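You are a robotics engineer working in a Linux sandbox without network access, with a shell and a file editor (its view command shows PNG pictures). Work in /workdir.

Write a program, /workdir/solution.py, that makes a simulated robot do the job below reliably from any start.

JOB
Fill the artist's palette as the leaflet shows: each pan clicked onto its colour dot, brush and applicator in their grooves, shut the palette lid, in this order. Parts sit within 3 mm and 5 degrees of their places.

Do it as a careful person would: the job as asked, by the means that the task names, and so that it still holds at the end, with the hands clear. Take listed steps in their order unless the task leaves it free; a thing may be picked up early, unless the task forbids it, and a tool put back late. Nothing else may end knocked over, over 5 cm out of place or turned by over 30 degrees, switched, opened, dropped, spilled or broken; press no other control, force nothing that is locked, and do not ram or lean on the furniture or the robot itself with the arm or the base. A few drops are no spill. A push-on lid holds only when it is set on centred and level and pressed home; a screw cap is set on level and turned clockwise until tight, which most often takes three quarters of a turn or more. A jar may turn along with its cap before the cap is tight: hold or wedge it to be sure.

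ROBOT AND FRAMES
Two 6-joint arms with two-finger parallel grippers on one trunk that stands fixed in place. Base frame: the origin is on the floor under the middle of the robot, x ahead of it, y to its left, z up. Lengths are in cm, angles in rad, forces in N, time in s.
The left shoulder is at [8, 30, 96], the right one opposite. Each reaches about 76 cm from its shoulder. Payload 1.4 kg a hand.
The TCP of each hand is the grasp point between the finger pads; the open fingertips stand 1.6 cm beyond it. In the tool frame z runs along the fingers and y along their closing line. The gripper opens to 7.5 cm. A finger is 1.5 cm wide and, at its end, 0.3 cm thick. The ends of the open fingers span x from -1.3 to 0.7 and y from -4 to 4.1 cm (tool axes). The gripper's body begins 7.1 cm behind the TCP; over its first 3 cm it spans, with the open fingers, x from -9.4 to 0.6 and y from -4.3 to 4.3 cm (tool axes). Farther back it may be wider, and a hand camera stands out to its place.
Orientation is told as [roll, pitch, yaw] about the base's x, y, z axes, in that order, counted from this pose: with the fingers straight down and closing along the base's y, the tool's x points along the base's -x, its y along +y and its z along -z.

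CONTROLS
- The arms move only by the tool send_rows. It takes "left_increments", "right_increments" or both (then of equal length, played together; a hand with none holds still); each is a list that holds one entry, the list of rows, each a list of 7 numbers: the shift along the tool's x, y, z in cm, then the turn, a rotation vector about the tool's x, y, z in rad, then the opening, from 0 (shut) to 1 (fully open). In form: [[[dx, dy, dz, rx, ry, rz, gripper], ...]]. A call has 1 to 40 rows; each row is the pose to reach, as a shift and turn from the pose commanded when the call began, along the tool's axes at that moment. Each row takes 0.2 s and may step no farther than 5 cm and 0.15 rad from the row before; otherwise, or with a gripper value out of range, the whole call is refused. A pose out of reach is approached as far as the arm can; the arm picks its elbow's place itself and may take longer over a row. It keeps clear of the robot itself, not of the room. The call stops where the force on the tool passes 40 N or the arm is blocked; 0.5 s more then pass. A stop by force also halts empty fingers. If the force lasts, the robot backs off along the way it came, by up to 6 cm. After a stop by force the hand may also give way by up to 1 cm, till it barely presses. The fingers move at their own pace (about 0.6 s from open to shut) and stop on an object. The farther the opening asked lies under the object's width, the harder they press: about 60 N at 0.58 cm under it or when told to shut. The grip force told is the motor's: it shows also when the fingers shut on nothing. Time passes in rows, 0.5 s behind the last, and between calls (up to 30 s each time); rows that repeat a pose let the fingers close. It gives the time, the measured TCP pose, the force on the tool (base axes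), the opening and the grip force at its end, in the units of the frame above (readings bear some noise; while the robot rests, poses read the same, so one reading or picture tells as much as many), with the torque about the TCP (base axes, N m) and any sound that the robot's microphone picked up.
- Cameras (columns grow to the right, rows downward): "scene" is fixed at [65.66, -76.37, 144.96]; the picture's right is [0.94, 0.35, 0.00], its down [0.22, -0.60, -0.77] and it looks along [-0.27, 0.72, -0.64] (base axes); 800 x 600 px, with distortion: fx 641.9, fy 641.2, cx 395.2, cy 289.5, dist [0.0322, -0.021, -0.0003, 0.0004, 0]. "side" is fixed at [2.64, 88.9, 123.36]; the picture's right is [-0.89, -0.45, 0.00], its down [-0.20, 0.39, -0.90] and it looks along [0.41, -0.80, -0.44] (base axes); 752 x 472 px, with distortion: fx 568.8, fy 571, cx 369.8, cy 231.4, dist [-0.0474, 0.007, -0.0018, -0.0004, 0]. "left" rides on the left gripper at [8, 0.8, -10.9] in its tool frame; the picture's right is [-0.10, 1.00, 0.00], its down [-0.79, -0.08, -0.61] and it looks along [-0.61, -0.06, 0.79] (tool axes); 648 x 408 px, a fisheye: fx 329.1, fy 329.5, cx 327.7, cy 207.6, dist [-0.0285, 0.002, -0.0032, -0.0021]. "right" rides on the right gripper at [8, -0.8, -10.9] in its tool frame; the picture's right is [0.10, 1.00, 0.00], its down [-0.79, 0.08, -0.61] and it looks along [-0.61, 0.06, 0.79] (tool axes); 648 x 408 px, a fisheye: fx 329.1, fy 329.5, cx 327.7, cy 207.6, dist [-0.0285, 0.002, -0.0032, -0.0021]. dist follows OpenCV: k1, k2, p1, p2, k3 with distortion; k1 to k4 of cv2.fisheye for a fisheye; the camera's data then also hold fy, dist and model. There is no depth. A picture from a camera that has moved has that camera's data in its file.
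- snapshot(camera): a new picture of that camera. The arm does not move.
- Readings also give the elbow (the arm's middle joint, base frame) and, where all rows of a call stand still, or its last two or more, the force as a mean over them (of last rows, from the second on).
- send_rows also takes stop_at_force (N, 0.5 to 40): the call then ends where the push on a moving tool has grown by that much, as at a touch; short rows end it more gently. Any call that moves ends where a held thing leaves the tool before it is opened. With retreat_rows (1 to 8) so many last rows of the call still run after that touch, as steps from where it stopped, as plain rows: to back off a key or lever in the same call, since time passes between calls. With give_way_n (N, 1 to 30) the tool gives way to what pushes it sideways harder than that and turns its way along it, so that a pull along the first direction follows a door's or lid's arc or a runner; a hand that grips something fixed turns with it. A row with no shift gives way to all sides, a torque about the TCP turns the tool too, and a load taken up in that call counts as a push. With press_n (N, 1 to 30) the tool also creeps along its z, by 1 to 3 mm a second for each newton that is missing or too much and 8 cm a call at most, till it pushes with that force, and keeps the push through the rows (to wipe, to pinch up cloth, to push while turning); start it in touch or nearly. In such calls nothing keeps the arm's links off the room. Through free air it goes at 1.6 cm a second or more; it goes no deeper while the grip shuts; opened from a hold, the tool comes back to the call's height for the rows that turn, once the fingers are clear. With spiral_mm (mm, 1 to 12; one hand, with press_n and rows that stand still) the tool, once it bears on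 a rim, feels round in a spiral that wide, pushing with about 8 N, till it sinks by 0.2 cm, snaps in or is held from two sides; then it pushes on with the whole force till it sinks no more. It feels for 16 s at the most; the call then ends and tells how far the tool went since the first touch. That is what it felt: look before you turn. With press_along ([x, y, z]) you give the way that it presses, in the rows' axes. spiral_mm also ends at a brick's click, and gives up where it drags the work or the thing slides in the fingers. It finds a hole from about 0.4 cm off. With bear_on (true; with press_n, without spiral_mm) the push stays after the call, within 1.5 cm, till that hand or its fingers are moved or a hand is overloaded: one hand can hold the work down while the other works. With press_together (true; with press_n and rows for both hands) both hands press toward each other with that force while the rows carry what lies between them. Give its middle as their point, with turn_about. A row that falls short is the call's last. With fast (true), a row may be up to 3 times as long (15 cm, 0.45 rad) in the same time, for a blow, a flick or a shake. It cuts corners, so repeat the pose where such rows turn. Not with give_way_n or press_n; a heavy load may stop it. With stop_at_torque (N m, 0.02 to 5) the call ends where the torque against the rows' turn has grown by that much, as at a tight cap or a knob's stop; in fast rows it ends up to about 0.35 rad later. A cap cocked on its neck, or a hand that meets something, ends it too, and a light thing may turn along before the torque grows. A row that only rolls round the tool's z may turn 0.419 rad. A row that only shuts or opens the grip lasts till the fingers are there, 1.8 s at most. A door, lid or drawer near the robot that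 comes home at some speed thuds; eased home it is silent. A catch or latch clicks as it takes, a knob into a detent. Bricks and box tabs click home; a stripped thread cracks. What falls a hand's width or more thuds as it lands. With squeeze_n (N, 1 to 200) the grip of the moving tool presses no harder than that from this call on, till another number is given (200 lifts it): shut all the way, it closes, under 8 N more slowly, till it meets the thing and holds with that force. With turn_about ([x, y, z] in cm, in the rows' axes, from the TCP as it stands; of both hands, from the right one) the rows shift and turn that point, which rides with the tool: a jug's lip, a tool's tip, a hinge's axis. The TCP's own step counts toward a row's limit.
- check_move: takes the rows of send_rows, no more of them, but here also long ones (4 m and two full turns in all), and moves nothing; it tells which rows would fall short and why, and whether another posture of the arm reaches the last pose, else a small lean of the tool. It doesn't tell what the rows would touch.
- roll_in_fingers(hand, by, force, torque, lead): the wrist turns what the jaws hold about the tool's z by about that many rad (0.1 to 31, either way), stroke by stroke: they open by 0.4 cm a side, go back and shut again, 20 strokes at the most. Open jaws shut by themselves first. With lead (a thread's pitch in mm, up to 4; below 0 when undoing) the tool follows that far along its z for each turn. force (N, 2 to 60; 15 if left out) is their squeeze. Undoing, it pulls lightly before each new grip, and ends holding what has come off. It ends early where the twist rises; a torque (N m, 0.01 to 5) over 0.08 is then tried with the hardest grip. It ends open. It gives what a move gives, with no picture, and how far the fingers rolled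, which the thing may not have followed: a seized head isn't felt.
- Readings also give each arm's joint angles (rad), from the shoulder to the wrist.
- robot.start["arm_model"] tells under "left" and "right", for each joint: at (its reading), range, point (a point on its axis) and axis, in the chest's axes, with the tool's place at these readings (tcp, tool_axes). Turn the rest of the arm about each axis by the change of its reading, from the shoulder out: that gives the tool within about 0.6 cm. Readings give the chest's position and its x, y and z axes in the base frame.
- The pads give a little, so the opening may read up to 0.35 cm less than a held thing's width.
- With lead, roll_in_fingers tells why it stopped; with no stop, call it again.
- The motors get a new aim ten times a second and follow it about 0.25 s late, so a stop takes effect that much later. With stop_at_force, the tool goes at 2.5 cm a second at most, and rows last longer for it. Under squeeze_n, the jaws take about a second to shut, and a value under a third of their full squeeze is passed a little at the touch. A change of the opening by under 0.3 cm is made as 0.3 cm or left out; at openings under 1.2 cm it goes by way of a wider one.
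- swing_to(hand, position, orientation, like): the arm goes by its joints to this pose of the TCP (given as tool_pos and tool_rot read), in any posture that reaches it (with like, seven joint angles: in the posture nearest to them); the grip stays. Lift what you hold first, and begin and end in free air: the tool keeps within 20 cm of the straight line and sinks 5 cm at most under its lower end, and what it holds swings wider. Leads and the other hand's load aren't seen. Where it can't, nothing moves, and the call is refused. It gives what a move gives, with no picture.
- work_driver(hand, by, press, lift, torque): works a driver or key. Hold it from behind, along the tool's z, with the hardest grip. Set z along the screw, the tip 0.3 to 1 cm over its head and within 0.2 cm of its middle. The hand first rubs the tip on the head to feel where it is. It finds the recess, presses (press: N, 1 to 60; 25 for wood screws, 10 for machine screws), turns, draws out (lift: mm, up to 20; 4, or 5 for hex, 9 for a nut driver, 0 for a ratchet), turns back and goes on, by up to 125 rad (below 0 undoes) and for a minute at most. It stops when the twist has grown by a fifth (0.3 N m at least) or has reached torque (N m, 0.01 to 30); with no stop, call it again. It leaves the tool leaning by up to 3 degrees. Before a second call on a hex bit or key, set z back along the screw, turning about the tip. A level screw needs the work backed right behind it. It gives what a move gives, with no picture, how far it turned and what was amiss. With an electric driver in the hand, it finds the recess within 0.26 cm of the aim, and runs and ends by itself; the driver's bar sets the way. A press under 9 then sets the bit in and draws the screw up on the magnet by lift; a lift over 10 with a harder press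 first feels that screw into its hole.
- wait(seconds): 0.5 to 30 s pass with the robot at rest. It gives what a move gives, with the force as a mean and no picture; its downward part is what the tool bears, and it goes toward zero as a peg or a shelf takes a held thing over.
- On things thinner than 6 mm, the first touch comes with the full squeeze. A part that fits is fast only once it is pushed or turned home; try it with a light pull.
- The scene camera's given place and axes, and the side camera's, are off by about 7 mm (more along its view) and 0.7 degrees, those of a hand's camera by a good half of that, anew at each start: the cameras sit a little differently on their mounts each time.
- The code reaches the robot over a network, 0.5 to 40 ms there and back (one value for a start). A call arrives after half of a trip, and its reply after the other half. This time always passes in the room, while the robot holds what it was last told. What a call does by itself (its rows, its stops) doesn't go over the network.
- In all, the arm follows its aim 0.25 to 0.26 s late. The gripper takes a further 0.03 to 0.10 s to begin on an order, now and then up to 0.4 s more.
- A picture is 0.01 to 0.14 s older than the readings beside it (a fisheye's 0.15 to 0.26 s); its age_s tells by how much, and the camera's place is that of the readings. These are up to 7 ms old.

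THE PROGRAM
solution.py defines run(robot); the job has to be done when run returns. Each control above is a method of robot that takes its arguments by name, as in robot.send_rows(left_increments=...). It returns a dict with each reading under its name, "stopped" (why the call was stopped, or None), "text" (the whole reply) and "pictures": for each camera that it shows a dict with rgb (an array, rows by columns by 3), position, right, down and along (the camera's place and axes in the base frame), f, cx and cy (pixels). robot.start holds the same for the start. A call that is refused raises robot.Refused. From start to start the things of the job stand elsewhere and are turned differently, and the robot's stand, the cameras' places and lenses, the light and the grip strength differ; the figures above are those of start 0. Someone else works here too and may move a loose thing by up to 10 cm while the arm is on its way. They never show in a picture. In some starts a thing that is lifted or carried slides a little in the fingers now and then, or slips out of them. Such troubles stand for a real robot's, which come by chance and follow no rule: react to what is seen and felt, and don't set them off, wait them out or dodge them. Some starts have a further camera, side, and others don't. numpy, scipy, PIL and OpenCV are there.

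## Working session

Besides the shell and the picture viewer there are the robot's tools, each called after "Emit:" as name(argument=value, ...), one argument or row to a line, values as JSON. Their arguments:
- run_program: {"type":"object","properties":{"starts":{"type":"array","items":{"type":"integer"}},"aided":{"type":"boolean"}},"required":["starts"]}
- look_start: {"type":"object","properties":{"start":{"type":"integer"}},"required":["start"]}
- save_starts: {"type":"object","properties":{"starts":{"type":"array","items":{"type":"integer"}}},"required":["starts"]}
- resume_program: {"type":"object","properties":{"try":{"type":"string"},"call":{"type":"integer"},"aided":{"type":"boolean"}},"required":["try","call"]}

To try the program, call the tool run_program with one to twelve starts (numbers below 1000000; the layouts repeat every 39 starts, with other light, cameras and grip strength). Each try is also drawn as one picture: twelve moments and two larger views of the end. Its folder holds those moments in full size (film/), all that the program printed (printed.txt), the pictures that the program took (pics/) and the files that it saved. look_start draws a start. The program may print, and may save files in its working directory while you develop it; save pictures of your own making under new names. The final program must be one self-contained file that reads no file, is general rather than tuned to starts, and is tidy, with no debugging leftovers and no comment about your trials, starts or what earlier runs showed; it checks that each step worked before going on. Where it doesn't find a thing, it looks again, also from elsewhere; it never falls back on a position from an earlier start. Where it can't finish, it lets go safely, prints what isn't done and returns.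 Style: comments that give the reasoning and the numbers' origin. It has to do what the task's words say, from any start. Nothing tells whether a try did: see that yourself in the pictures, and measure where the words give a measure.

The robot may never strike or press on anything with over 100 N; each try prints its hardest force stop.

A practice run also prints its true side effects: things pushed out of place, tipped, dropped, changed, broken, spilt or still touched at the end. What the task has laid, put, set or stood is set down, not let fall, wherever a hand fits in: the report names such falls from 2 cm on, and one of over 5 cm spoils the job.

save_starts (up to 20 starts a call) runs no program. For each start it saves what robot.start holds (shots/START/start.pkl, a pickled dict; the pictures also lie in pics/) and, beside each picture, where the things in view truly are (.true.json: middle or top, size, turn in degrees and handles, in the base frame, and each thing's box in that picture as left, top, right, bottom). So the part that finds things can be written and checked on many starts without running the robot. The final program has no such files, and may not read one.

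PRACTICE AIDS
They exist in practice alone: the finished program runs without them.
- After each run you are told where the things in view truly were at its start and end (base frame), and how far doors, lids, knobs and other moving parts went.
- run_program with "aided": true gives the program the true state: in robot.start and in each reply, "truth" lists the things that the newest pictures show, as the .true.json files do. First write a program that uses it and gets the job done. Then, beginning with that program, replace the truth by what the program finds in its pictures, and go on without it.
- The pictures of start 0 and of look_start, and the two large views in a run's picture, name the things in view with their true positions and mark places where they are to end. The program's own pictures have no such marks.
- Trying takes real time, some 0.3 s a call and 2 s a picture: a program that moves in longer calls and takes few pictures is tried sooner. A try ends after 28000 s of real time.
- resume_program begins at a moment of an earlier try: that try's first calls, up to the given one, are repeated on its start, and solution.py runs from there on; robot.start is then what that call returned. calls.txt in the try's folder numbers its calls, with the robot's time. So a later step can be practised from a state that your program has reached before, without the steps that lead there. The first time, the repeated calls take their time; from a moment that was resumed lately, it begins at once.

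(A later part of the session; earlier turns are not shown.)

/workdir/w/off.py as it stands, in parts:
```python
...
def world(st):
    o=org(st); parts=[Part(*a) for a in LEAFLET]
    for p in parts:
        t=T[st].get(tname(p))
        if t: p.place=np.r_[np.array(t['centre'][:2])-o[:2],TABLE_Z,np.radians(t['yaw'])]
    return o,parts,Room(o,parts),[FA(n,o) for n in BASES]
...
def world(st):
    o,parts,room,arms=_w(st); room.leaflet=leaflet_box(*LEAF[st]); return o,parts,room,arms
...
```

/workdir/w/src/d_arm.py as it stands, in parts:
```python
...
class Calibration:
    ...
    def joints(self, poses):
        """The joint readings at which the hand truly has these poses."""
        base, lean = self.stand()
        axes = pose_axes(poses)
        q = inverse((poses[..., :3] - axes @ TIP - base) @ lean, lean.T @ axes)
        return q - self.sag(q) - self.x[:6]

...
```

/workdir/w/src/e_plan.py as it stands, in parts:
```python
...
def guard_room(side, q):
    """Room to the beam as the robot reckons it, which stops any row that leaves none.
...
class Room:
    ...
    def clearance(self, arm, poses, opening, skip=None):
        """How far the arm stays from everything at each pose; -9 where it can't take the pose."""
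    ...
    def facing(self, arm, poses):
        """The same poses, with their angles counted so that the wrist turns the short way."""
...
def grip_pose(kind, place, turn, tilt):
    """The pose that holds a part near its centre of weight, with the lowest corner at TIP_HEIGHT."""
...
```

```bash
cd /workdir; cat w/src/b_vision.py; cat w/off.py; cat w/sub.py
```

```text
# ---------------------------------------------------------------------- vision

class View:
    """A picture with the place and axes (right, down, along) of its camera."""

    def __init__(self, picture, position, axes, hidden=None):
        self.picture, self.position, self.axes = picture, position, axes
        self.rgb = np.asarray(picture["rgb"], np.float32)
        self.hidden = np.zeros(self.rgb.shape[:2], np.uint8) if hidden is None else hidden

    def moved(self, step):
        """The view after a shift step[:3] and a turn step[3:] of its camera."""
        return View(self.picture, self.position + step[:3], turn_matrix(step[3:]) @ self.axes, self.hidden)

    def project(self, points):
        """Pixels of points, by OpenCV's two lens models."""
        x, y, z = np.moveaxis((points - self.position) @ self.axes, -1, 0)
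        k = self.picture["dist"]
        if self.picture["model"] == "fisheye":
            r = np.hypot(x, y) + 1e-9
            t = np.arctan2(r, z)
            t2 = np.minimum(t * t, 1.5)
            scale = t * (1 + t2 * (k[0] + t2 * (k[1] + t2 * (k[2] + t2 * k[3])))) / r
            a, b = x * scale, y * scale
        else:
            x, y = x / np.maximum(z, 1e-3), y / np.maximum(z, 1e-3)
            r2 = np.minimum(x * x + y * y, 1.0)
            scale = 1 + r2 * (k[0] + r2 * (k[1] + r2 * k[4]))
            a = x * scale + 2 * k[2] * x * y + k[3] * (r2 + 2 * x * x)
            b = y * scale + 2 * k[3] * x * y + k[2] * (r2 + 2 * y * y)
        p = self.picture
        return np.stack([p["f"] * a + p["cx"], p["fy"] * b + p["cy"]], -1)

    def shows(self, pixels):
        """Which pixels lie in the picture, inside a fisheye's circle, and are not hidden."""
        height, width = self.hidden.shape
        u, v = pixels[..., 0], pixels[..., 1]
        good = (u > 4) & (u < width - 5) & (v > 4) & (v < height - 5)
        if self.picture["model"] == "fisheye":
            good &= np.hypot(u - self.picture["cx"], v - self.picture["cy"]) < 0.94 * self.picture["f"]
        rows, columns = np.clip(v, 0, height - 1).astype(int), np.clip(u, 0, width - 1).astype(int)
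        return good & (self.hidden[rows, columns] == 0)

    def colours(self, pixels):
        return sample(self.rgb, pixels)

    def hide(self, corners, margin=4):
        """Mark the convex body with these corners, and a margin in pixels, as hidden."""
        between = (corners[:, None] + corners[None]).reshape(-1, 3) / 2    # a fisheye bends edges
        hull = cv2.convexHull(np.round(self.project(between)).astype(np.int32))
        cv2.fillConvexPoly(self.hidden, hull, 1)
        if margin:
            cv2.polylines(self.hidden, [hull], True, 1, 2 * margin)


def as_told(picture, origin):
    """The view with its camera where the robot says, seen from this origin in the base frame."""
    axes = Rotation.from_matrix(np.stack([picture[k] for k in ("right", "down", "along")], 1)).as_matrix()
    return View(picture, picture["position"] - origin, axes)


def balanced(picture, cast):
    """A picture with its camera's colour cast taken out."""
    return dict(picture, rgb=(picture["rgb"] / cast).astype(np.float32))


def sample(image, pixels):
    """An image's values at an array of (column, row) positions, interpolated."""
    maps = pixels.reshape(-1, pixels.shape[-2], 2).astype(np.float32)
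    values = cv2.remap(image, maps, None, cv2.INTER_LINEAR, borderMode=cv2.BORDER_REPLICATE)
    return values.reshape(pixels.shape[:-1] + image.shape[2:])


def grid(area, z, step):
    """Points over an area at a height: rows run along x, columns along y."""
    x, y = np.meshgrid(np.arange(area[0], area[1], step), np.arange(area[2], area[3], step), indexing="ij")
    return np.stack([x, y, np.full_like(x, z)], -1)


def find_edges(view, points, normals, contrasts, reach):
    """Search across a model's edges, reach pixels either way, for the picture's.

    contrasts are the directions in RGB in which the colour changes outward.
    Gives the edges' normals in the picture, the edge pixels, and which were found.
    """
    pixels = view.project(points)
    along = unit(view.project(points + 0.01 * np.cross(UP, normals)) - pixels)
    across = along[:, ::-1] * [1, -1]
    across *= np.sign(np.sum(across * (view.project(points + 0.01 * normals) - pixels), 1))[:, None]
    steps = np.arange(-reach - 1.5, reach + 1.6, 0.5)
    lines = pixels[:, None] + steps[:, None] * across[:, None]
    # Four lines side by side take the grain out.
    colours = view.colours(lines[:, None] + np.arange(-1.5, 2)[:, None, None] * along[:, None, None]).mean(1)
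    profile = np.einsum("nsc,nc->ns", colours, contrasts)
    rise = profile[:, 4:] - profile[:, :-4]
    steps = steps[2:-2]
    best = 1 + np.argmax(rise[:, 1:-1] * (1 - 0.3 * (steps[1:-1] / reach) ** 2), 1)
    before, peak, after = (rise[np.arange(len(best)), best + i] for i in (-1, 0, 1))
    offset = steps[best] + 0.25 * np.clip((after - before) / np.maximum(2 * peak - before - after, 1e-6), -1, 1)
    edges = pixels + offset[:, None] * across
    # A rise of 4 grey levels is about three times what is left of the grain.
    return across, edges, (peak > 4) & (peak >= np.maximum(before, after)) & view.shows(edges)


def fit_edges(view, predict, edges_of, spread, reaches):
    """Move a model onto the picture's edges, by robust Gauss-Newton steps.

    predict(x) gives the view and the points for parameters x, edges_of(x) the
    normals and contrasts, spread the parameters' prior standard deviations.
    Gives x, the picture's information matrix and gradient, and which edges fit.
    """
    x = np.zeros(len(spread))
    for reach in reaches:
        now, points = predict(x)
        across, edges, found = find_edges(now, points, *edges_of(x), reach)

        def misses(trial):
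            seen_from, moved_points = predict(trial)
            return np.sum(across * (edges - seen_from.project(moved_points)), 1)

        slope = np.stack([(misses(x) - misses(x + 1e-4 * e)) / 1e-4 for e in np.eye(len(x))], 1)
        for scale in (0.8, 0.4, 0.25, 0.25):
            miss = misses(x)
            # Neighbouring edge points err together, so each counts as good to 0.6 px only.
            weight = found / (1 + (miss / (scale * reach)) ** 2) ** 2 / 0.6 ** 2
            information, gradient = slope.T @ (weight[:, None] * slope), slope.T @ (weight * miss)
            step = np.linalg.solve(information + np.diag(spread ** -2.0), gradient - x / spread ** 2)
            x = x + step
    return x, information, gradient - information @ step, found & (np.abs(misses(x)) < 0.9)


BRIGHTER = unit(np.ones(3))
WHITE = np.array([1.41, 1.36, 1.29])    # the palette's colour over the table's


def face_contrast(part):
    """The colour change from a part's face to its grey rim, or to the table.

    Rims may be lit or shaded, so it is the loss of hue that marks the edge;
    only black things are told by brightness.
    """
    hue = part.colour - part.colour.mean()
    return BRIGHTER if np.linalg.norm(hue) < 0.08 else -unit(hue)


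def face_outline(part, place, eye):
    """The edge of a part's coloured face as a camera at eye sees it, in the part's axes."""
    points, normals = part.kind.face.outline(0.25)
    points = points + part.kind.height * UP
    if not part.kind.pan:
        # A stick's sides have its colour too, so its outline is where the sight grazes its rounded edges.
        _, y, z = (eye - place[:3]) @ rot(2, place[3])
        grazed = normals[:, 1:2] * unit(np.array([0, z, -y]))
        flat = part.kind.face.width / 2 - STICK_ROUNDING
        sides = points * [1, 0, 0.5] + STICK_ROUNDING * grazed + flat * np.clip(8 * grazed, -1, 1)
        points = np.where(normals[:, 1:2] != 0, sides, points - 0.1 * UP)
    return points, normals


def palette_edges(view, parts):
    """The palette's edges that this view shows: rims, dots, seated pans and the plate."""
    sets = []

    def add(points, normals, place, contrast, keep=slice(None)):
        points, normals = put(points, place)[keep], (normals @ rot(2, place[3]).T)[keep]
        sets.append((points, normals, np.tile(contrast, (len(points), 1))))

    def crossing(points, z):
        """Where the lines of sight to these points pass height z."""
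        rays = view.position - points
        return points + rays * np.maximum((z - points[:, 2:]) / rays[:, 2:], 0)

    for part in parts:
        if not part.done:
            points, normals = part.kind.well.outline(0.4)
            add(points + WELL_DEPTH * UP, normals, part.home, BRIGHTER)
        if part.kind.pan and part.done:
            points, normals = part.kind.face.outline(0.4)
            add(points + part.kind.height * UP, normals, part.home, face_contrast(part))
        elif part.kind.pan:
            points, normals = Shape(2 * DOT_RADIUS, 2 * DOT_RADIUS, True).outline(0.25)
            points = points + (WELL_DEPTH + DOT_Z) * UP
            in_sight = distance_to(part.kind.well, part.home, crossing(put(points, part.home), 0)) < -0.15
            add(points, normals, part.home, unit(0.9 * WHITE - part.colour), in_sight)
    # The plate's edge is sharp only where the camera looks out over it, not onto its white side.
    middle = np.array([np.mean(PLATE[:2]), np.mean(PLATE[2:]), 0, 0])
    points, normals = Shape(PLATE[1] - PLATE[0], PLATE[3] - PLATE[2]).outline(0.8)
    outward = np.sum((put(points, middle) - view.position) * normals, 1) > 1
    add(points, normals, middle, -BRIGHTER, outward & (normals[:, 0] < 0.5))

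    points, normals, contrasts = (np.concatenate(a) for a in zip(*sets))
    keep = view.shows(view.project(points)) & (unit(view.position - points)[:, 2] > 0.3)
    for part in parts:
        if part.done:
            top = part.kind.height - WELL_DEPTH
            for z in (top / 2, top):
                keep &= (points[:, 2] > 0) | (distance_to(part.kind.body, part.home, crossing(points, z)) > 0.15)
    return points[keep], normals[keep], contrasts[keep]


def fit_palette(view, parts, spread, reaches):
    """Correct a view's camera by the palette's edges.

    Gives the corrected view, the correction that the picture alone asks for with
    its covariance, and the share of the expected edges that were found in place.
    """
    points, normals, contrasts = palette_edges(view, parts)
    if len(points) < 40:
        return view, None, None, 0.0
    x, information, gradient, good = fit_edges(
        view, lambda x: (view.moved(x), points), lambda x: (normals, contrasts), np.repeat(spread, 3), reaches)
    covariance = np.linalg.inv(information + np.diag(np.repeat([3.0, 0.2], 3) ** -2.0))
    return view.moved(x), x + covariance @ gradient, covariance, good.mean()


def palette_template(parts, step, filled=False):
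    points = grid(FIXTURE, 0.0, step / 5)
    image = np.where(within(PLATE, points)[..., None], WHITE, 0.45)
    for part in parts:
        image[distance_to(part.kind.well, part.home, points) < 0] = 0.75 * WHITE
        if part.done or filled:
            image[distance_to(part.kind.face, part.home, points) < 0] = part.colour
        elif part.kind.pan:
            image[np.linalg.norm(points[..., :2] - part.home[:2], axis=-1) < DOT_RADIUS] = part.colour
    return cv2.resize(image.astype(np.float32), None, fx=0.2, fy=0.2, interpolation=cv2.INTER_AREA)


def search_palette(view, parts, reach, heights, yaws):
    """Find the palette by its whole pattern, up to reach from where it is expected.

    Gives the view shifted and turned to match, and the correlation reached.
    """
    step = 0.25
    template = palette_template(parts, step)
    area = np.add(FIXTURE, [-reach, reach, -reach, reach])
    best, best_score = view, -1.0
    for height in heights:
        for yaw in yaws:
            turned = view.moved(np.r_[rot(2, yaw) @ view.position - view.position + height * UP, yaw * UP])
            pixels = turned.project(grid(area, -0.1, step))
            image = turned.colours(pixels)
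            image[~turned.shows(pixels)] = np.median(image)
            scores = cv2.matchTemplate(image, template, cv2.TM_CCOEFF_NORMED)
            if scores.max() > best_score:
                shift = (np.array(np.unravel_index(scores.argmax(), scores.shape)) - 0.4) * step - reach
                best, best_score = turned.moved(np.r_[-shift, 0, 0, 0, 0]), scores.max()
    return best, best_score


def locate_leaflet(views, parts):
    """The x of the leaflet's foot and the y of its right edge, or None.

    Its last panel shows the filled palette at 0.37 of its size, with the pink well
    5.8 cm up the board and 9.4 cm from the edge. Only at the board's true distance
    do all views put that drawing in the same place.
    """
    scale, step, reach = 0.37, 0.5, 36
    template = palette_template(parts, step, filled=True)[4:-4, 5:-5]
    drawing = grid(np.add(FIXTURE, [0, 0, -reach, reach]), 0, step) * scale + [5.8, 6, 0]
    board = drawing[..., ::-1] @ rot(1, LEAFLET_LEAN).T
    found = []
    for foot in np.arange(11, 19, 0.3):
        pixels = [view.project(board + [foot, 0, TABLE_Z]) for view in views]
        shown = np.array([view.shows(p) for view, p in zip(views, pixels)], np.float32)[..., None]
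        images = np.array([view.colours(p) for view, p in zip(views, pixels)])
        images -= [cv2.GaussianBlur(image, (0, 0), 8) for image in images]
        scores = cv2.matchTemplate((images * shown).sum(0) / (shown.sum(0) + 0.5), template, cv2.TM_CCOEFF_NORMED)
        column = np.unravel_index(scores.argmax(), scores.shape)[1]
        found.append((scores.max(), foot, 6 - 9.4 + scale * ((column - 4.6) * step - reach)))
    dev(f"leaflet {np.array(max(found))}")  #dev
    return max(found)[1:] if max(found)[0] > 0.4 else None


def on_lid(points, angles):
    """Points given from the hinge with the lid shut, for each of these angles."""
    return HINGE + points @ np.swapaxes(rot(1, angles), -1, -2)


def locate_lid(views):
    """The angle that puts the lid's gold clasp where the views show it, or None.

    The clasp is 5 cm long, and the white frame beside it goes on past both its ends.
    """
    angles = np.radians(np.arange(-3, 135, 0.25))
    clasp = on_lid(CLASP + np.outer([-2, -1.2, -0.4, 0.4, 1.2, 2], [0, 1, 0]), angles)
    frame = on_lid(CLASP + [0.6, 0, 0] + np.outer([-9, -7, -5, -3.2, 3.2, 5, 7, 9], [0, 1, 0]), angles)
    scores = np.zeros(len(angles))
    for view in views:
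        gold, white = (tones(view.colours(view.project(points)) / 150) for points in (clasp, frame))
        # Gold has more red than green, and by far the least blue.
        vivid = np.sort(gold[..., 2] - 2 * np.abs(gold[..., 1] - 0.4 * gold[..., 2]), 1)[:, 1]
        plain = np.sort(np.linalg.norm(white[..., 1:], axis=-1), 1)[:, -2]
        scores += view.shows(view.project(clasp)).all(1) * np.clip(vivid - plain, 0, 0.5)
    dev(f"  clasp {np.degrees(angles[scores.argmax()]):.1f} score {scores.max():.2f}")  #dev
    near_best = (scores >= 0.6 * scores.max()) & (np.abs(angles - angles[scores.argmax()]) < 0.1)
    dev_note(angle=np.degrees(angles[near_best].mean()), score=scores.max(), rival=scores[np.abs(angles - angles[scores.argmax()]) > 0.15].max())  #dev
    return angles[near_best].mean() if scores.max() > 0.15 else None


def locate_fingertips(views, opening):
    """Pixels of the two fingertips, from views (in tool axes) with the same opening.

    The fingers are dark in every picture while the background changes, so the
    brighter pictures, pixel by pixel, leave their clean silhouette.
    """
    silhouette = np.percentile([v.rgb.mean(-1) for v in views], 75, axis=0).astype(np.float32)
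    fine = dict(views[0].picture, rgb=np.zeros(np.multiply(silhouette.shape, 4), np.float32))
    fine.update({key: 4 * fine[key] + centre for key, centre in (("f", 0), ("fy", 0), ("cx", 1.5), ("cy", 1.5))})
    drawn = View(fine, views[0].position, views[0].axes)
    for piece in finger_pieces(opening):
        drawn.hide(piece, 0)
    model = cv2.resize(1 - drawn.hidden.astype(np.float32), None, fx=0.25, fy=0.25, interpolation=cv2.INTER_AREA)
    found = []
    for expected in views[0].project(fingertips(opening)):
        u, v = np.round(expected).astype(int)
        reach = 45                      # pixels; the mount's error of some 5 mm makes about 15
        scores = cv2.matchTemplate(silhouette[v - 10 - reach:v + 20 + reach, u - 20 - reach:u + 20 + reach],
                                   model[v - 10:v + 20, u - 20:u + 20], cv2.TM_CCOEFF_NORMED)
        scores = cv2.resize(scores, None, fx=8, fy=8, interpolation=cv2.INTER_CUBIC)
        if scores.max() < 0.8:
            return None
        found.append(expected + (np.array(np.unravel_index(scores.argmax(), scores.shape)[::-1]) - 3.5) / 8 - reach)
    return np.array(found)


def fingertips(opening):
    return np.array([[TIP_CORNER, -opening / 2, 1.6], [TIP_CORNER, opening / 2, 1.6]])


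import sys,pickle,time,os,glob; os.chdir("/workdir"); sys.path.insert(0,"/workdir/w")
for f in sorted(glob.glob('w/src/[a-y]_*.py')): exec(compile(open(f).read(),f,'exec'))
from lidm import org; from mont import *
np.set_printoptions(linewidth=200,suppress=True,precision=2)
T=pickle.load(open('w/T.pkl','rb'))
def tname(p): return {'brush':'palette brush','applicator':'shadow applicator'}.get(p.name,p.name.replace(' pan',' eye shadow pan').replace('blusher','blusher pan'))
def dev(*a): pass
dev_reply=dev_picture=dev_model=dev_parts=dev_held=dev_truth=dev
class FA:
    def __init__(s,side,o): s.side=side; s.model=Calibration(side,o); s.model.x[10]=np.radians(-1); s.load=np.zeros((0,3)); s.opening=4.2
def world(st):
    o=org(st); parts=[Part(*a) for a in LEAFLET]
    for p in parts:
        t=T[st].get(tname(p))
        if t: p.place=np.r_[np.array(t['centre'][:2])-o[:2],TABLE_Z,np.radians(t['yaw'])]
    return o,parts,Room(o,parts),[FA(n,o) for n in BASES]
import re
LEAF={int(a):(float(x),float(y)) if float(s)>.4 else (15.,-2.) for a,s,x,y in re.findall(r'(\d+):\(([\d.]+) x([\d.]+) a\S+ y([-\d.]+)\)',open('w/leaf.txt').read())}
_w=world
def world(st):
    o,parts,room,arms=_w(st); room.leaflet=leaflet_box(*LEAF[st]); return o,parts,room,arms
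def loadrun(r):
    D=pickle.load(open(glob.glob(f'runs/{r}*/dev.pkl')[0],'rb')); return D
def runview(D,k):
    L=D['log'][k]; a=Arm.__new__(Arm); a.side=L['side']; a.model=Calibration(a.side,BASES[a.side]-L['base']); a.model.x=L['x']; a.model.tips=1; a.q=L['q']; a.pose=L['pose']; a.cast=D['state']['arms'][a.side]['cast']
    return a,a.view(dict(L['picture'],rgb=cv2.imdecode(L['picture']['rgb'],1)),L['q'],L['gap'])
def show(v,pts=(),k=2,box=None,mask=True):
    im=cv2.resize(v.rgb[...,::-1].clip(0,255).astype(np.uint8),None,fx=k,fy=k,interpolation=cv2.INTER_CUBIC)
    if mask: cv2.drawContours(im,cv2.findContours(cv2.resize(v.hidden,None,fx=k,fy=k),cv2.RETR_LIST,cv2.CHAIN_APPROX_NONE)[0],-1,(255,120,0),1)
    for P,c in zip(pts,((0,0,255),(0,255,0),(255,0,255))):
        for u in (v.project(P)+.5)*k-.5: cv2.circle(im,tuple(np.round(u*8).astype(int)),8,c,-1,cv2.LINE_AA,3)
    if box: im=im[int(box[1]*k):int(box[3]*k),int(box[0]*k):int(box[2]*k)]
    return im
def runs(*pats): return [os.path.basename(os.path.dirname(f)) for p in pats for f in sorted(glob.glob(f'runs/{p}*/dev.pkl'))]
def truthparts(D,k,r):
    """parts with true places at picture k (brown blusher from the job's own belief)"""
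    L=D['log'][k]; parts=[Part(*a) for a in LEAFLET]; st=int(r.split('start')[1])%39; o=org(st)
    for i,p in enumerate(parts):
        t=(L.get('truth') or {}).get(tname(p))
        if t is None and tname(p) in T[st]: t=T[st][tname(p)]; t=(t['centre'],t['yaw'],0)
        if t: p.place=np.r_[np.array(t[0])-o-[0,0,p.kind.height/2],np.radians(t[1])]; p.tilt=t[2]; p.place[2]=TABLE_Z if p.place[2]<-1.2 else p.place[2]
        else:
            later=[l['parts'][i][0] for l in D['log'][k:] if l.get('parts') and l['parts'][i][0] is not None]
            p.place=later[0] if later else D['state']['parts'][i][0]
        p.done=bool(L.get('parts') and L['parts'][i][1])
    return parts
NOTES=[]
def dev_note(**k): NOTES.append(k)
def pics(*pats,hover=None):
    for r in runs(*pats):
        D=loadrun(r)
        if len(D['log'])<20: continue
        nl=[k for k,L in enumerate(D['log']) if L['side']=='right'][0]
        for k,L in enumerate(D['log']):
            if L.get('load') or (hover is not None and bool(L.get('hover'))!=hover): continue
            if k<2*nl+3: L['x']=D['state']['arms'][L['side']]['x']
            yield r,D,k,L
BB=pickle.load(open('w/BB.pkl','rb')); BB[18]=np.array([11.,-28,TABLE_Z,1.2])
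_w2=world
def world(st):
    o,parts,room,arms=_w2(st)
    if BB[st] is not None: parts[14].place=BB[st].copy(); parts[14].place[2]=TABLE_Z
    return o,parts,room,arms
def sub(f,*pairs):
    s=open('/workdir/w/src/'+f).read()
    for a,b in pairs:
        assert a in s,(f,a); s=s.replace(a,b)
    open('/workdir/w/src/'+f,'w').write(s)
def between(f,a,b,new):
    s=open('/workdir/w/src/'+f).read(); i=s.index(a); j=s.index(b,i+1) if b else len(s)
    open('/workdir/w/src/'+f,'w').write(s[:i]+new+s[j:])
```

```bash
cd /workdir; cat w/src/c_detect.py; cat w/p11.py | head -40
```

```text
# ----------------------------------------------------------- recognising parts

def colour_cast(view):
    """A camera's colour cast, from the white between the palette's wells."""
    pixels = view.project(np.array([(x, y, 0) for x in (-6.3, -2.1, 2.1) for y in (-2.1, -6.3, -10.5, -15.0)]))
    colours = view.colours(pixels)[view.shows(pixels)]
    colours = colours[colours.max(1) < 250] if (colours.max(1) < 250).any() else colours    # glare clips
    cast = np.median(colours, 0) / WHITE if len(colours) else np.ones(3)
    return cast / cast.mean()


def tones(ratios):
    """Log brightness, red over green and green over blue: shade changes only the first."""
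    logs = np.log(np.maximum(ratios, 0) + 0.08)
    return np.stack([logs.mean(-1), logs[..., 0] - logs[..., 1], logs[..., 1] - logs[..., 2]], -1)


def hand_shade(view, points):
    """By how much (log) the hand, 14 cm ahead of its camera, may darken a face more than its ground."""
    return 0.05 + 0.9 * np.exp(-np.linalg.norm(points - view.position - 14 * view.axes[:, 2], axis=-1) / 4.5)


def mismatch(tone, part, shade, brightness_spread=0.08):
    """How many standard deviations a tone lies from a part's own.

    Glare and the lid's pane wash a colour out by a third or so, but keep its hue.
    """
    own = tones(part.colour)
    strength = np.linalg.norm(own[1:])
    kept = np.clip(1 + (tone - own)[..., 1:] @ own[1:] / (strength ** 2 + 0.01), 0.6, 1.15)
    hue = np.linalg.norm(tone[..., 1:] - kept[..., None] * own[1:], axis=-1) / (0.025 + 0.04 * strength)
    brighter = tone[..., 0] - own[0]
    brightness = (brighter - np.clip(brighter, -shade, part.kind.gloss)) / brightness_spread
    return np.sqrt(hue ** 2 + ((1 - kept) / 0.2) ** 2 + brightness ** 2)


def sharpness(view, points):
    """Pixels per cm on the table at these points, in the foreshortened direction."""
    rays = view.position - points
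    return view.picture["f"] * rays[..., 2] / np.sum(rays * rays, -1)


def slide_stick(view, part, place, reach):
    """A stick's place after sliding it along its length onto its band, and the band's contrast.

    The stick's own ends would be mixed up with those of its groove.
    """
    start, end, change = part.kind.band
    shifts = np.arange(-reach, reach, 0.02)
    score = 0
    for edge, inward in ((start, 1), (end, -1)):
        for depth in (-0.3, -0.2, -0.1, -0.05, 0.05, 0.1, 0.2, 0.3):
            points = np.array([[(edge + inward * depth + shift, y, -0.1) for shift in shifts] for y in (-0.2, 0, 0.2)])
            colours = view.colours(view.project(put(points, place, part.kind.height))).mean(0)
            score = score + np.sign(depth) * colours @ change / 8
    return np.r_[put(np.array([shifts[score.argmax()], 0, 0]), place), place[3]], score.max()


def fit_part(view, part, place, spread, reaches):
    """Refine a part's place on its face's edge; spread is for its x, y, z and yaw.

    Gives the place and the share of the unhidden outline that was found on it.
    """
    points, normals = face_outline(part, place, view.position)
    if not part.kind.pan:
        points, normals = points[normals[:, 0] == 0], normals[normals[:, 0] == 0]
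    shown = view.shows(view.project(put(points, place)))
    if shown.sum() < 8:
        return place, 0.0
    contrasts = np.tile(face_contrast(part), (shown.sum(), 1))
    x, _, _, good = fit_edges(view, lambda x: (view, put(points[shown], place + x)),
                              lambda x: (normals[shown] @ rot(2, place[3] + x[3]).T, contrasts),
                              np.array(spread), reaches)
    place = place + x
    if not part.kind.pan:
        place, _ = slide_stick(view, part, place, 2.0)
    return place, good.mean()


def face_share(view, part, place):
    """How much of a face's edge shows, and how much of that has its colour just inside but not outside."""
    points, normals = face_outline(part, place, view.position)
    inside, outside = (view.project(put(points + d * normals, place)) for d in (-0.35, 0.35))
    shown = view.shows(inside) & view.shows(outside)
    if shown.sum() < 8:
        return 0.0, 0.0
    inside, outside = (tones(view.colours(p)[shown] / 150) for p in (inside, outside))
    # A stick's top and sides are lit differently, so brightness says less there.
    weights = [0.6 if part.kind.pan else 0.3, 1, 1]
    inside, outside = (np.linalg.norm((t - np.median(inside, 0)) * weights, axis=1) for t in (inside, outside))
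    return shown.mean(), np.mean((inside < 0.6 * np.median(outside)) & (outside > 0.45 * np.median(outside)))


def face_tone(view, part, place):
    """The tone of a part's face against the ground round it, and how far that ground is from grey."""
    face = part.kind.face
    inner = np.concatenate([face.outline(0.4, grow)[0] for grow in (0.1 - 0.45 * face.width, -0.25 * face.width)])
    ring = put(part.kind.body.outline(0.5, 1.4)[0], place)
    pixels = view.project(ring)
    shown = view.shows(pixels)
    if shown.sum() < 6:
        return np.zeros(3), np.inf
    ground = (view.colours(pixels) / np.where(within(PLATE, ring)[:, None], WHITE, 1))[shown]
    # The darker half of the ring holds the part's own side and shadow, wells and the nest.
    ground = np.median(ground[ground.sum(1) >= np.median(ground.sum(1))], 0)
    face = np.median(view.colours(view.project(put(inner, place, part.kind.height))), 0)
    return tones(face / ground), np.linalg.norm(tones(ground / ground.mean())[1:])


def has_ferrule(view, place):
    spots = np.array([(x, y, 0.8) for x in np.linspace(*BRUSH.band[:2], 6)[1:-1] for y in (-0.3, 0, 0.3)])
    red, green, blue = view.colours(view.project(put(spots, place))).T
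    return np.mean((red + 5 > green) & (green > 1.25 * blue + 5)) > 0.3


@dataclass
class Sighting:
    kind: Kind
    place: np.ndarray
    tone: np.ndarray
    shade: float
    quality: float                      # about the pixels per cm that it was seen with


def confirm(view, part, place, look_alikes=(), expected=False):
    """Test a hunch about a part: its outline must be there, and its or a look-alike's colour inside.

    Less will do where the part is expected, for the hand may hide and shade it there.
    """
    wide = max(2.0, 0.6 * view.picture["f"] / np.linalg.norm(view.position - place[:3]))    # 0.6 cm in pixels
    height = 0.15 if within(FIXTURE, place) else 0.03
    place, edges = fit_part(view, part, place, (0.5, 0.5, height, 0.2), (wide, wide, 3, 2, 2))
    shown, share = face_share(view, part, place)
    tone, tint = face_tone(view, part, place)
    shade = hand_shade(view, place[:3] + UP)
    dev_note(edges=edges, shown=shown, share=share, tone=tone, m=None if tone is None else min(mismatch(tone, p, shade) for p in [part, *look_alikes]), place=place)  #dev
    # A disc on a half hidden blusher's end comes to 0.9 of the share with 0.6 shown.
    least_shown, least_share = (0.4, 0.45) if expected else (0.72, 0.92 if part.kind.pan else 0.7)
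    if shown < least_shown or share < least_share or edges < 0.35 or tint > (0.25 if expected else 0.1):
        return None
    if min(mismatch(tone, other, shade) for other in [part, *look_alikes]) > (4.5 if expected else 3.3):
        return None
    if part.kind is BRUSH and not has_ferrule(view, place):
        return None
    return Sighting(part.kind, place, tone, shade, sharpness(view, place[:3]) * shown * share / (1 + 4 * shade ** 2))


def find_parts(view, parts, area=TABLE, on_palette=False):
    """Everything in a view that has the shape, and roughly the colour, of one of these parts."""
    step, floor = 0.2, ON_PALETTE_Z if on_palette else TABLE_Z
    points = grid(np.add(area, [-7, 7, -7, 7]), floor + 1.0, step)
    pixels = view.project(points)
    # Under 20 degrees or 2.5 pixels a cm a pan's face is too thin a sliver to tell.
    usable = view.shows(pixels) & (unit(view.position - points)[..., 2] > 0.33) & (sharpness(view, points) > 2.5)
    usable &= within(area, points) & within(TABLE, points) & (within(FIXTURE, points, 0.3) == on_palette)
    if usable.sum() < 200:
        return []
    image = cv2.GaussianBlur(view.colours(pixels), (0, 0), 0.8)
    grey = np.median(image[usable]) / (WHITE.mean() if on_palette else 1)
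    tone, shade = tones(image / grey).astype(np.float32), 1.5 * hand_shade(view, points)
    features = tone * np.float32([0.5, 1, 1])
    found = []
    # Larger shapes first, since a disc also fits into a blusher's end.
    for kind in (BRUSH, BLUSHER, APPLICATOR, EYE_SHADOW):
        own = [part for part in parts if part.kind is kind]
        if not own:
            continue
        misses = np.array([mismatch(tone[::2, ::2], part, shade[::2, ::2], 0.2) for part in own])
        cells = np.argwhere(usable[::2, ::2] & (misses.min(0) < 3.5)) * 2
        cells = cells[::1 + len(cells) // 6000]
        if not len(cells):
            continue
        face = Shape(kind.face.length, kind.face.width, kind.face.round)
        inner = np.concatenate([face.outline(0.7, -0.35)[0], np.zeros((1, 3))])
        outer = face.outline(0.7, 0.45 if kind.pan else 0.8)[0]
        yaws = np.zeros(1) if face.round else np.arange(0, np.pi, np.pi / (36 if kind is BRUSH else 18))
        scores = []
        for yaw in yaws:
            inside, outside = (sample(features, (cells[:, None] + (p @ rot(2, yaw).T)[:, :2] / step)[..., ::-1])
                               for p in (inner, outer))
            middle = inside.mean(1, keepdims=True)
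            # Even inside, and different on most of the way round.
            scores.append(np.percentile(np.linalg.norm(outside - middle, axis=-1), 25, axis=1)
                          - 1.5 * np.linalg.norm(inside - middle, axis=-1).mean(1))
        scores, best_yaws = np.max(scores, 0), yaws[np.argmax(scores, 0)]
        centres = points[cells[:, 0], cells[:, 1]]
        for other in found:
            scores[distance_to(other.kind.body, other.place, centres) < 0.2] = 0
        for _ in range(len(own) + 6):
            i = scores.argmax()
            if scores[i] < 0.02:
                break
            part = own[misses[:, cells[i, 0] // 2, cells[i, 1] // 2].argmin()]
            middle = np.array([*centres[i, :2], floor, best_yaws[i]])
            scores[distance_to(face, middle, centres) < 0.5] = 0
            for half_turn in (0, np.pi) if kind is BRUSH else (0,):
                place = middle + [0, 0, 0, half_turn]
                place[:3] = put(np.array([-kind.face.shift, 0, 0]), place)
                found += filter(None, [confirm(view, part, place, own)])

    def is_side(sighting):
        """Seen from low down, a pan's grey side looks like a dark pan in front of it."""
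        ray = sighting.place[:3] + sighting.kind.height * UP - view.position
        lower = view.position + ray * (1 - 0.6 / ray[2])
        return any(distance_to(other.kind.body, other.place, lower) < 0.2 for other in found if other.kind.pan and other is not sighting)

    return [sighting for sighting in found if not is_side(sighting)]


def name_sightings(sightings, last_places):
    """Share sightings out among parts, by colour and by where each lay before. Gives {part: sighting}."""
    kept, parts = [], list(last_places)
    for sighting in sorted(sightings, key=lambda s: (s.kind is not BLUSHER, -s.quality)):
        if all(distance_to(k.kind.body, k.place, sighting.place) > 0.3 for k in kept):
            kept.append(sighting)
    refused = 4.0 ** 2
    costs = np.full((len(parts), len(kept) + len(parts)), refused)
    for i, (part, before) in enumerate(last_places.items()):
        for j, sighting in enumerate(kept):
            stayed = before is not None and np.linalg.norm((sighting.place - before)[:2]) < 1.5
            match = mismatch(sighting.tone, part, sighting.shade) ** 2 + 8 / sighting.quality - 9 * stayed
            costs[i, j] = match if sighting.kind is part.kind else 1e3
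    return {parts[i]: kept[j] for i, j in zip(*linear_sum_assignment(costs)) if costs[i, j] < refused}
from off import *
res=pickle.load(open('runs/016_start15/probe.pkl','rb'))
print(res[5][4][:300])
xs=28-0.4*np.arange(36)
for z,y,yaw,tilt,t in res:
    m=re.search(r'row (\d+): (.*?);',t)
    axes=pose_axes(np.r_[0,0,0,np.radians([yaw,tilt,0])])
    if not m: print(z,y,yaw,tilt,'free'); continue
    x=xs[int(m[1])-1]+.2; tcp=np.array([x,y,z]); M,R=hand_spheres(7.5); P=tcp+M@axes.T
    d=box_distance(P,*box((-30,-44,0),(16,44,87)))-R; i=d.argmin()
    print(z,y,yaw,tilt,f'{x:.1f}',m[2][-12:],f'{d[i]:.1f}',M[i].round(1))
```

```bash
cd /workdir; cat > w/p12.py <<'E'
from off import *
st,i=int(sys.argv[1]),int(sys.argv[2])
o,parts,room,arms=world(st); p=parts[i]
for q in parts[:i]: q.place=q.home; q.done=True
print(o,p.name,p.place+np.r_[o,0])
print([(q.name,(q.place-p.place)[:2].round(1)) for q in parts if q.place is not None and np.linalg.norm((q.place-p.place)[:2])<12])
turns=np.arange(24)*2*np.pi/24
for arm in arms:
    poses=room.facing(arm,grip_pose(p.kind,p.place,turns,np.radians(np.arange(-33,52,6))[:,None]))
    c=room.clearance(arm,poses,4.2,p)
    g=guard_room(arm.side,arm.model.joints(poses).reshape(-1,6)).reshape(c.shape)
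    print(arm.side); print(np.degrees(poses[0,:,3]).round()); print(np.where(c>-9,c,np.nan).round(1)); 
    _g=guard_room; guard_room=lambda s,q: np.full(len(q),9.)
    print(np.where(c>-9,room.clearance(arm,poses,4.2,p),np.nan).round(1)); guard_room=_g
E
python w/p12.py 13 0
```

```text
[38.25  4.75 75.37] cream pan [18.6  10.5  73.97 -1.69]
[('cream pan', array([0., 0.])), ('green pan', array([ 0.6, -9.4])), ('applicator', array([ 3.5, 10.6]))]
left
[ -97.  -82.  -67.  -52.  -37.  -22.   -7.    8.   23.   38.   53.   68.   83.   98.  113. -232. -217. -202. -187. -172. -157. -142. -127. -112.]
[[-6.  -4.5 -3.3 -1.9 -1.1 -0.9 -0.9 -0.1 -0.3 -1.1 -1.9 -3.4 -4.5  nan  nan  nan  nan  nan  nan  nan  nan  nan  nan -8.8]
 [-5.9 -4.5 -3.6 -2.2 -1.1 -0.3  0.2  0.4 -0.3 -1.2 -2.3 -3.6 -4.6  nan  nan  nan  nan  nan  nan  nan  nan  nan  nan -8.6]
 [-5.9 -4.6 -3.8 -2.6 -1.3 -0.4  0.4  0.4 -0.4 -1.3 -2.7 -3.9  nan  nan  nan  nan  nan  nan  nan  nan  nan  nan  nan -8.4]
 [-5.8 -4.7 -4.1 -3.  -1.7 -0.4 -0.4 -0.4 -0.5 -1.8 -3.1 -4.1  nan  nan  nan  nan  nan  nan  nan  nan  nan  nan  nan -8.1]
 [-5.7 -4.8 -4.3 -3.4 -2.1 -0.9 -0.9 -0.9 -0.9 -2.2 -3.4 -4.3  nan  nan  nan  nan  nan  nan  nan  nan  nan  nan  nan -7.8]
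 [-5.5 -4.9 -4.5 -3.7 -2.6 -1.3 -1.3 -1.3 -1.3 -2.7 -3.8 -4.5  nan  nan  nan  nan  nan  nan  nan -8.4 -8.4 -8.4 -8.4 -7.1]
 [-5.4 -4.9 -4.7 -4.1 -3.1 -1.9 -1.9 -1.9 -1.9 -3.1 -4.2  nan  nan  nan  nan  nan  nan  nan  nan -7.4 -7.4 -7.4 -7.4 -6.9]
 [-5.2 -5.  -4.9 -4.4 -3.5 -2.9 -2.9 -2.9 -2.9 -3.6 -4.5  nan  nan  nan  nan  nan  nan  nan  nan -6.4 -6.4 -6.4 -6.4 -6.4]
 [-4.6 -5.1 -5.2 -4.8 -4.1 -4.1 -4.  -4.  -4.  -4.  -4.8  nan  nan  nan  nan  nan  nan  nan  nan  nan -5.7 -5.8 -5.5 -5.5]
 [-4.5 -5.2 -5.4 -5.4 -5.4 -5.3 -5.3 -5.3 -5.3 -5.3 -5.3  nan  nan  nan  nan  nan  nan  nan  nan  nan -5.  -5.2 -4.9 -4.8]
 [-4.4 -5.3 -6.2 -6.8 -6.7 -6.7 -6.7 -6.6 -6.6 -6.7  nan  nan  nan  nan  nan  nan  nan  nan  nan  nan -4.2 -4.5 -4.4 -4.1]
 [-4.3 -5.3 -6.5 -8.2 -8.2 -8.1 -8.1 -8.1 -8.1 -8.1  nan  nan  nan  nan  nan  nan  nan  nan  nan  nan  nan -3.8 -3.8 -3.5]
 [-4.3 -5.4  nan  nan  nan  nan  nan  nan  nan  nan  nan  nan  nan  nan  nan  nan  nan  nan  nan  nan  nan -3.  -3.2 -3.1]
 [-4.2  nan  nan  nan  nan  nan  nan  nan  nan  nan  nan  nan  nan  nan  nan  nan  nan  nan  nan  nan  nan -2.7 -2.9 -2.9]
 [-4.2  nan  nan  nan  nan  nan  nan  nan  nan  nan  nan  nan  nan  nan  nan  nan  nan  nan  nan  nan  nan  nan -2.6 -3. ]]
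[[-6.  -4.5 -3.3 -1.9 -1.1 -0.9 -0.9 -0.1 -0.3 -1.1 -1.9 -3.4 -4.5  nan  nan  nan  nan  nan  nan  nan  nan  nan  nan -8.8]
 [-5.9 -4.5 -3.6 -2.2 -1.1 -0.3  0.2  0.4 -0.3 -1.2 -2.3 -3.6 -4.6  nan  nan  nan  nan  nan  nan  nan  nan  nan  nan -8.6]
 [-5.9 -4.6 -3.8 -2.6 -1.3 -0.4  0.4  0.4 -0.4 -1.3 -2.7 -3.9  nan  nan  nan  nan  nan  nan  nan  nan  nan  nan  nan -8.4]
 [-5.8 -4.7 -4.1 -3.  -1.7 -0.4 -0.4 -0.4 -0.5 -1.8 -3.1 -4.1  nan  nan  nan  nan  nan  nan  nan  nan  nan  nan  nan -8.1]
 [-5.7 -4.8 -4.3 -3.4 -2.1 -0.9 -0.9 -0.9 -0.9 -2.2 -3.4 -4.3  nan  nan  nan  nan  nan  nan  nan  nan  nan  nan  nan -7.8]
 [-5.5 -4.9 -4.5 -3.7 -2.6 -1.3 -1.3 -1.3 -1.3 -2.7 -3.8 -4.5  nan  nan  nan  nan  nan  nan  nan -8.4 -8.4 -8.4 -8.4 -7.1]
 [-5.4 -4.9 -4.7 -4.1 -3.1 -1.9 -1.9 -1.9 -1.9 -3.1 -4.2  nan  nan  nan  nan  nan  nan  nan  nan -7.4 -7.4 -7.4 -7.4 -6.9]
 [-5.2 -5.  -4.9 -4.4 -3.5 -2.9 -2.9 -2.9 -2.9 -3.6 -4.5  nan  nan  nan  nan  nan  nan  nan  nan -6.4 -6.4 -6.4 -6.4 -6.4]
 [-4.6 -5.1 -5.2 -4.8 -4.1 -4.1 -4.  -4.  -4.  -4.  -4.8  nan  nan  nan  nan  nan  nan  nan  nan  nan -5.7 -5.8 -5.5 -5.5]
 [-4.5 -5.2 -5.4 -5.4 -5.4 -5.3 -5.3 -5.3 -5.3 -5.3 -5.3  nan  nan  nan  nan  nan  nan  nan  nan  nan -5.  -5.2 -4.9 -4.8]
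 [-4.4 -5.3 -6.2 -6.8 -6.7 -6.7 -6.7 -6.6 -6.6 -6.7  nan  nan  nan  nan  nan  nan  nan  nan  nan  nan -4.2 -4.5 -4.4 -4.1]
 [-4.3 -5.3 -6.5 -8.2 -8.2 -8.1 -8.1 -8.1 -8.1 -8.1  nan  nan  nan  nan  nan  nan  nan  nan  nan  nan  nan -3.8 -3.8 -3.5]
 [-4.3 -5.4  nan  nan  nan  nan  nan  nan  nan  nan  nan  nan  nan  nan  nan  nan  nan  nan  nan  nan  nan -3.  -3.2 -3.1]
 [-4.2  nan  nan  nan  nan  nan  nan  nan  nan  nan  nan  nan  nan  nan  nan  nan  nan  nan  nan  nan  nan -2.7 -2.9 -2.9]
 [-4.2  nan  nan  nan  nan  nan  nan  nan  nan  nan  nan  nan  nan  nan  nan  nan  nan  nan  nan  nan  nan  nan -2.6 -3. ]]
right
[-97. -82. -67. -52. -37. -22.  -7.   8.  23.  38.  53.  68.  83.  98. 113. 128. 143. 158. 173. 188. 203. 218. 233. 248.]
[[ nan  nan  nan -1.8 -1.  -0.9 -0.9 -0.1  nan  nan  nan  nan  nan  nan  nan  nan  nan  nan  nan  nan  nan  nan  nan  nan]
 [ nan  nan  nan -2.2 -1.1 -0.2  0.2  0.4  nan  nan  nan  nan  nan  nan  nan  nan  nan  nan  nan  nan  nan  nan  nan  nan]
 [ nan  nan  nan -2.6 -1.3 -0.3  0.4  0.4 -0.4  nan  nan  nan  nan  nan  nan  nan  nan  nan  nan  nan  nan  nan  nan  nan]
 [ nan  nan  nan -3.  -1.7 -0.4 -0.2 -0.2 -0.5 -1.8 -3.1  nan  nan -5.9 -8.2  nan  nan  nan  nan  nan  nan  nan  nan  nan]
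 [ nan  nan  nan  nan -2.1 -0.7 -0.7 -0.7 -0.7 -2.2 -3.4 -4.3 -4.8 -5.8 -7.5  nan  nan  nan  nan  nan  nan  nan  nan  nan]
 [ nan  nan  nan  nan -2.6 -1.2 -1.1 -1.1 -1.3 -2.7 -3.8 -4.5 -4.9 -5.7 -7.2 -8.1 -8.1 -8.2 -8.2 -8.2  nan  nan  nan  nan]
 [ nan  nan  nan  nan -3.1 -1.7 -1.7 -1.7 -1.8 -3.1 -4.1 -4.8 -4.9 -5.6 -7.  -7.1 -7.1 -7.2 -7.2 -7.2  nan  nan  nan  nan]
 [ nan  nan  nan  nan -3.5 -2.7 -2.7 -2.7 -2.7 -3.6 -4.5 -5.  -5.  -4.9 -6.2 -6.2 -6.3 -6.3 -6.2 -6.3  nan  nan  nan  nan]
 [ nan  nan  nan  nan -4.  -3.8 -3.8 -3.8 -3.9 -4.  -4.8 -5.2 -5.1 -4.7 -5.3 -5.4 -5.6 -5.6 -5.3 -5.4  nan  nan  nan  nan]
 [ nan  nan  nan  nan -5.1 -5.1 -5.1 -5.1 -5.1 -5.2 -5.2 -5.4 -5.2 -4.5 -4.5 -4.9 -5.  -5.  -4.6  nan  nan  nan  nan  nan]
 [ nan  nan  nan  nan  nan -6.5 -6.5 -6.5 -6.5 -6.6 -6.6 -6.  -5.2 -4.4 -3.9 -4.4 -4.5 -4.1 -3.9  nan  nan  nan  nan  nan]
 [ nan  nan  nan  nan  nan -7.9 -7.9 -7.9 -8.  -8.  -8.1 -6.3 -5.3 -4.3 -3.5 -3.8 -3.7 -3.3 -3.3  nan  nan  nan  nan  nan]
 [ nan  nan  nan  nan  nan  nan  nan  nan  nan  nan  nan -6.5 -5.4 -4.2 -3.1 -3.2 -3.  -2.9 -2.8  nan  nan  nan  nan  nan]
 [ nan  nan  nan  nan  nan  nan  nan  nan  nan  nan  nan -6.7 -5.4 -4.1 -2.8 -2.7 -2.5 -2.5  nan  nan  nan  nan  nan  nan]
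 [ nan  nan  nan  nan  nan  nan  nan  nan  nan  nan  nan -6.9 -5.5 -4.1 -2.8 -2.5 -2.4 -2.1  nan  nan  nan  nan  nan  nan]]
[[ nan  nan  nan -1.8 -1.  -0.9 -0.9 -0.1  nan  nan  nan  nan  nan  nan  nan  nan  nan  nan  nan  nan  nan  nan  nan  nan]
 [ nan  nan  nan -2.2 -1.1 -0.2  0.2  0.4  nan  nan  nan  nan  nan  nan  nan  nan  nan  nan  nan  nan  nan  nan  nan  nan]
 [ nan  nan  nan -2.6 -1.3 -0.3  0.4  0.4 -0.4  nan  nan  nan  nan  nan  nan  nan  nan  nan  nan  nan  nan  nan  nan  nan]
 [ nan  nan  nan -3.  -1.7 -0.4 -0.2 -0.2 -0.5 -1.8 -3.1  nan  nan -5.9 -8.2  nan  nan  nan  nan  nan  nan  nan  nan  nan]
 [ nan  nan  nan  nan -2.1 -0.7 -0.7 -0.7 -0.7 -2.2 -3.4 -4.3 -4.8 -5.8 -7.5  nan  nan  nan  nan  nan  nan  nan  nan  nan]
 [ nan  nan  nan  nan -2.6 -1.2 -1.1 -1.1 -1.3 -2.7 -3.8 -4.5 -4.9 -5.7 -7.2 -8.1 -8.1 -8.2 -8.2 -8.2  nan  nan  nan  nan]
 [ nan  nan  nan  nan -3.1 -1.7 -1.7 -1.7 -1.8 -3.1 -4.1 -4.8 -4.9 -5.6 -7.  -7.1 -7.1 -7.2 -7.2 -7.2  nan  nan  nan  nan]
 [ nan  nan  nan  nan -3.5 -2.7 -2.7 -2.7 -2.7 -3.6 -4.5 -5.  -5.  -4.9 -6.2 -6.2 -6.3 -6.3 -6.2 -6.3  nan  nan  nan  nan]
 [ nan  nan  nan  nan -4.  -3.8 -3.8 -3.8 -3.9 -4.  -4.8 -5.2 -5.1 -4.7 -5.3 -5.4 -5.6 -5.6 -5.3 -5.4  nan  nan  nan  nan]
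 [ nan  nan  nan  nan -5.1 -5.1 -5.1 -5.1 -5.1 -5.2 -5.2 -5.4 -5.2 -4.5 -4.5 -4.9 -5.  -5.  -4.6  nan  nan  nan  nan  nan]
 [ nan  nan  nan  nan  nan -6.5 -6.5 -6.5 -6.5 -6.6 -6.6 -6.  -5.2 -4.4 -3.9 -4.4 -4.5 -4.1 -3.9  nan  nan  nan  nan  nan]
 [ nan  nan  nan  nan  nan -7.9 -7.9 -7.9 -8.  -8.  -8.1 -6.3 -5.3 -4.3 -3.5 -3.8 -3.7 -3.3 -3.3  nan  nan  nan  nan  nan]
 [ nan  nan  nan  nan  nan  nan  nan  nan  nan  nan  nan -6.5 -5.4 -4.2 -3.1 -3.2 -3.  -2.9 -2.8  nan  nan  nan  nan  nan]
 [ nan  nan  nan  nan  nan  nan  nan  nan  nan  nan  nan -6.7 -5.4 -4.1 -2.8 -2.7 -2.5 -2.5  nan  nan  nan  nan  nan  nan]
 [ nan  nan  nan  nan  nan  nan  nan  nan  nan  nan  nan -6.9 -5.5 -4.1 -2.8 -2.5 -2.4 -2.1  nan  nan  nan  nan  nan  nan]]
```

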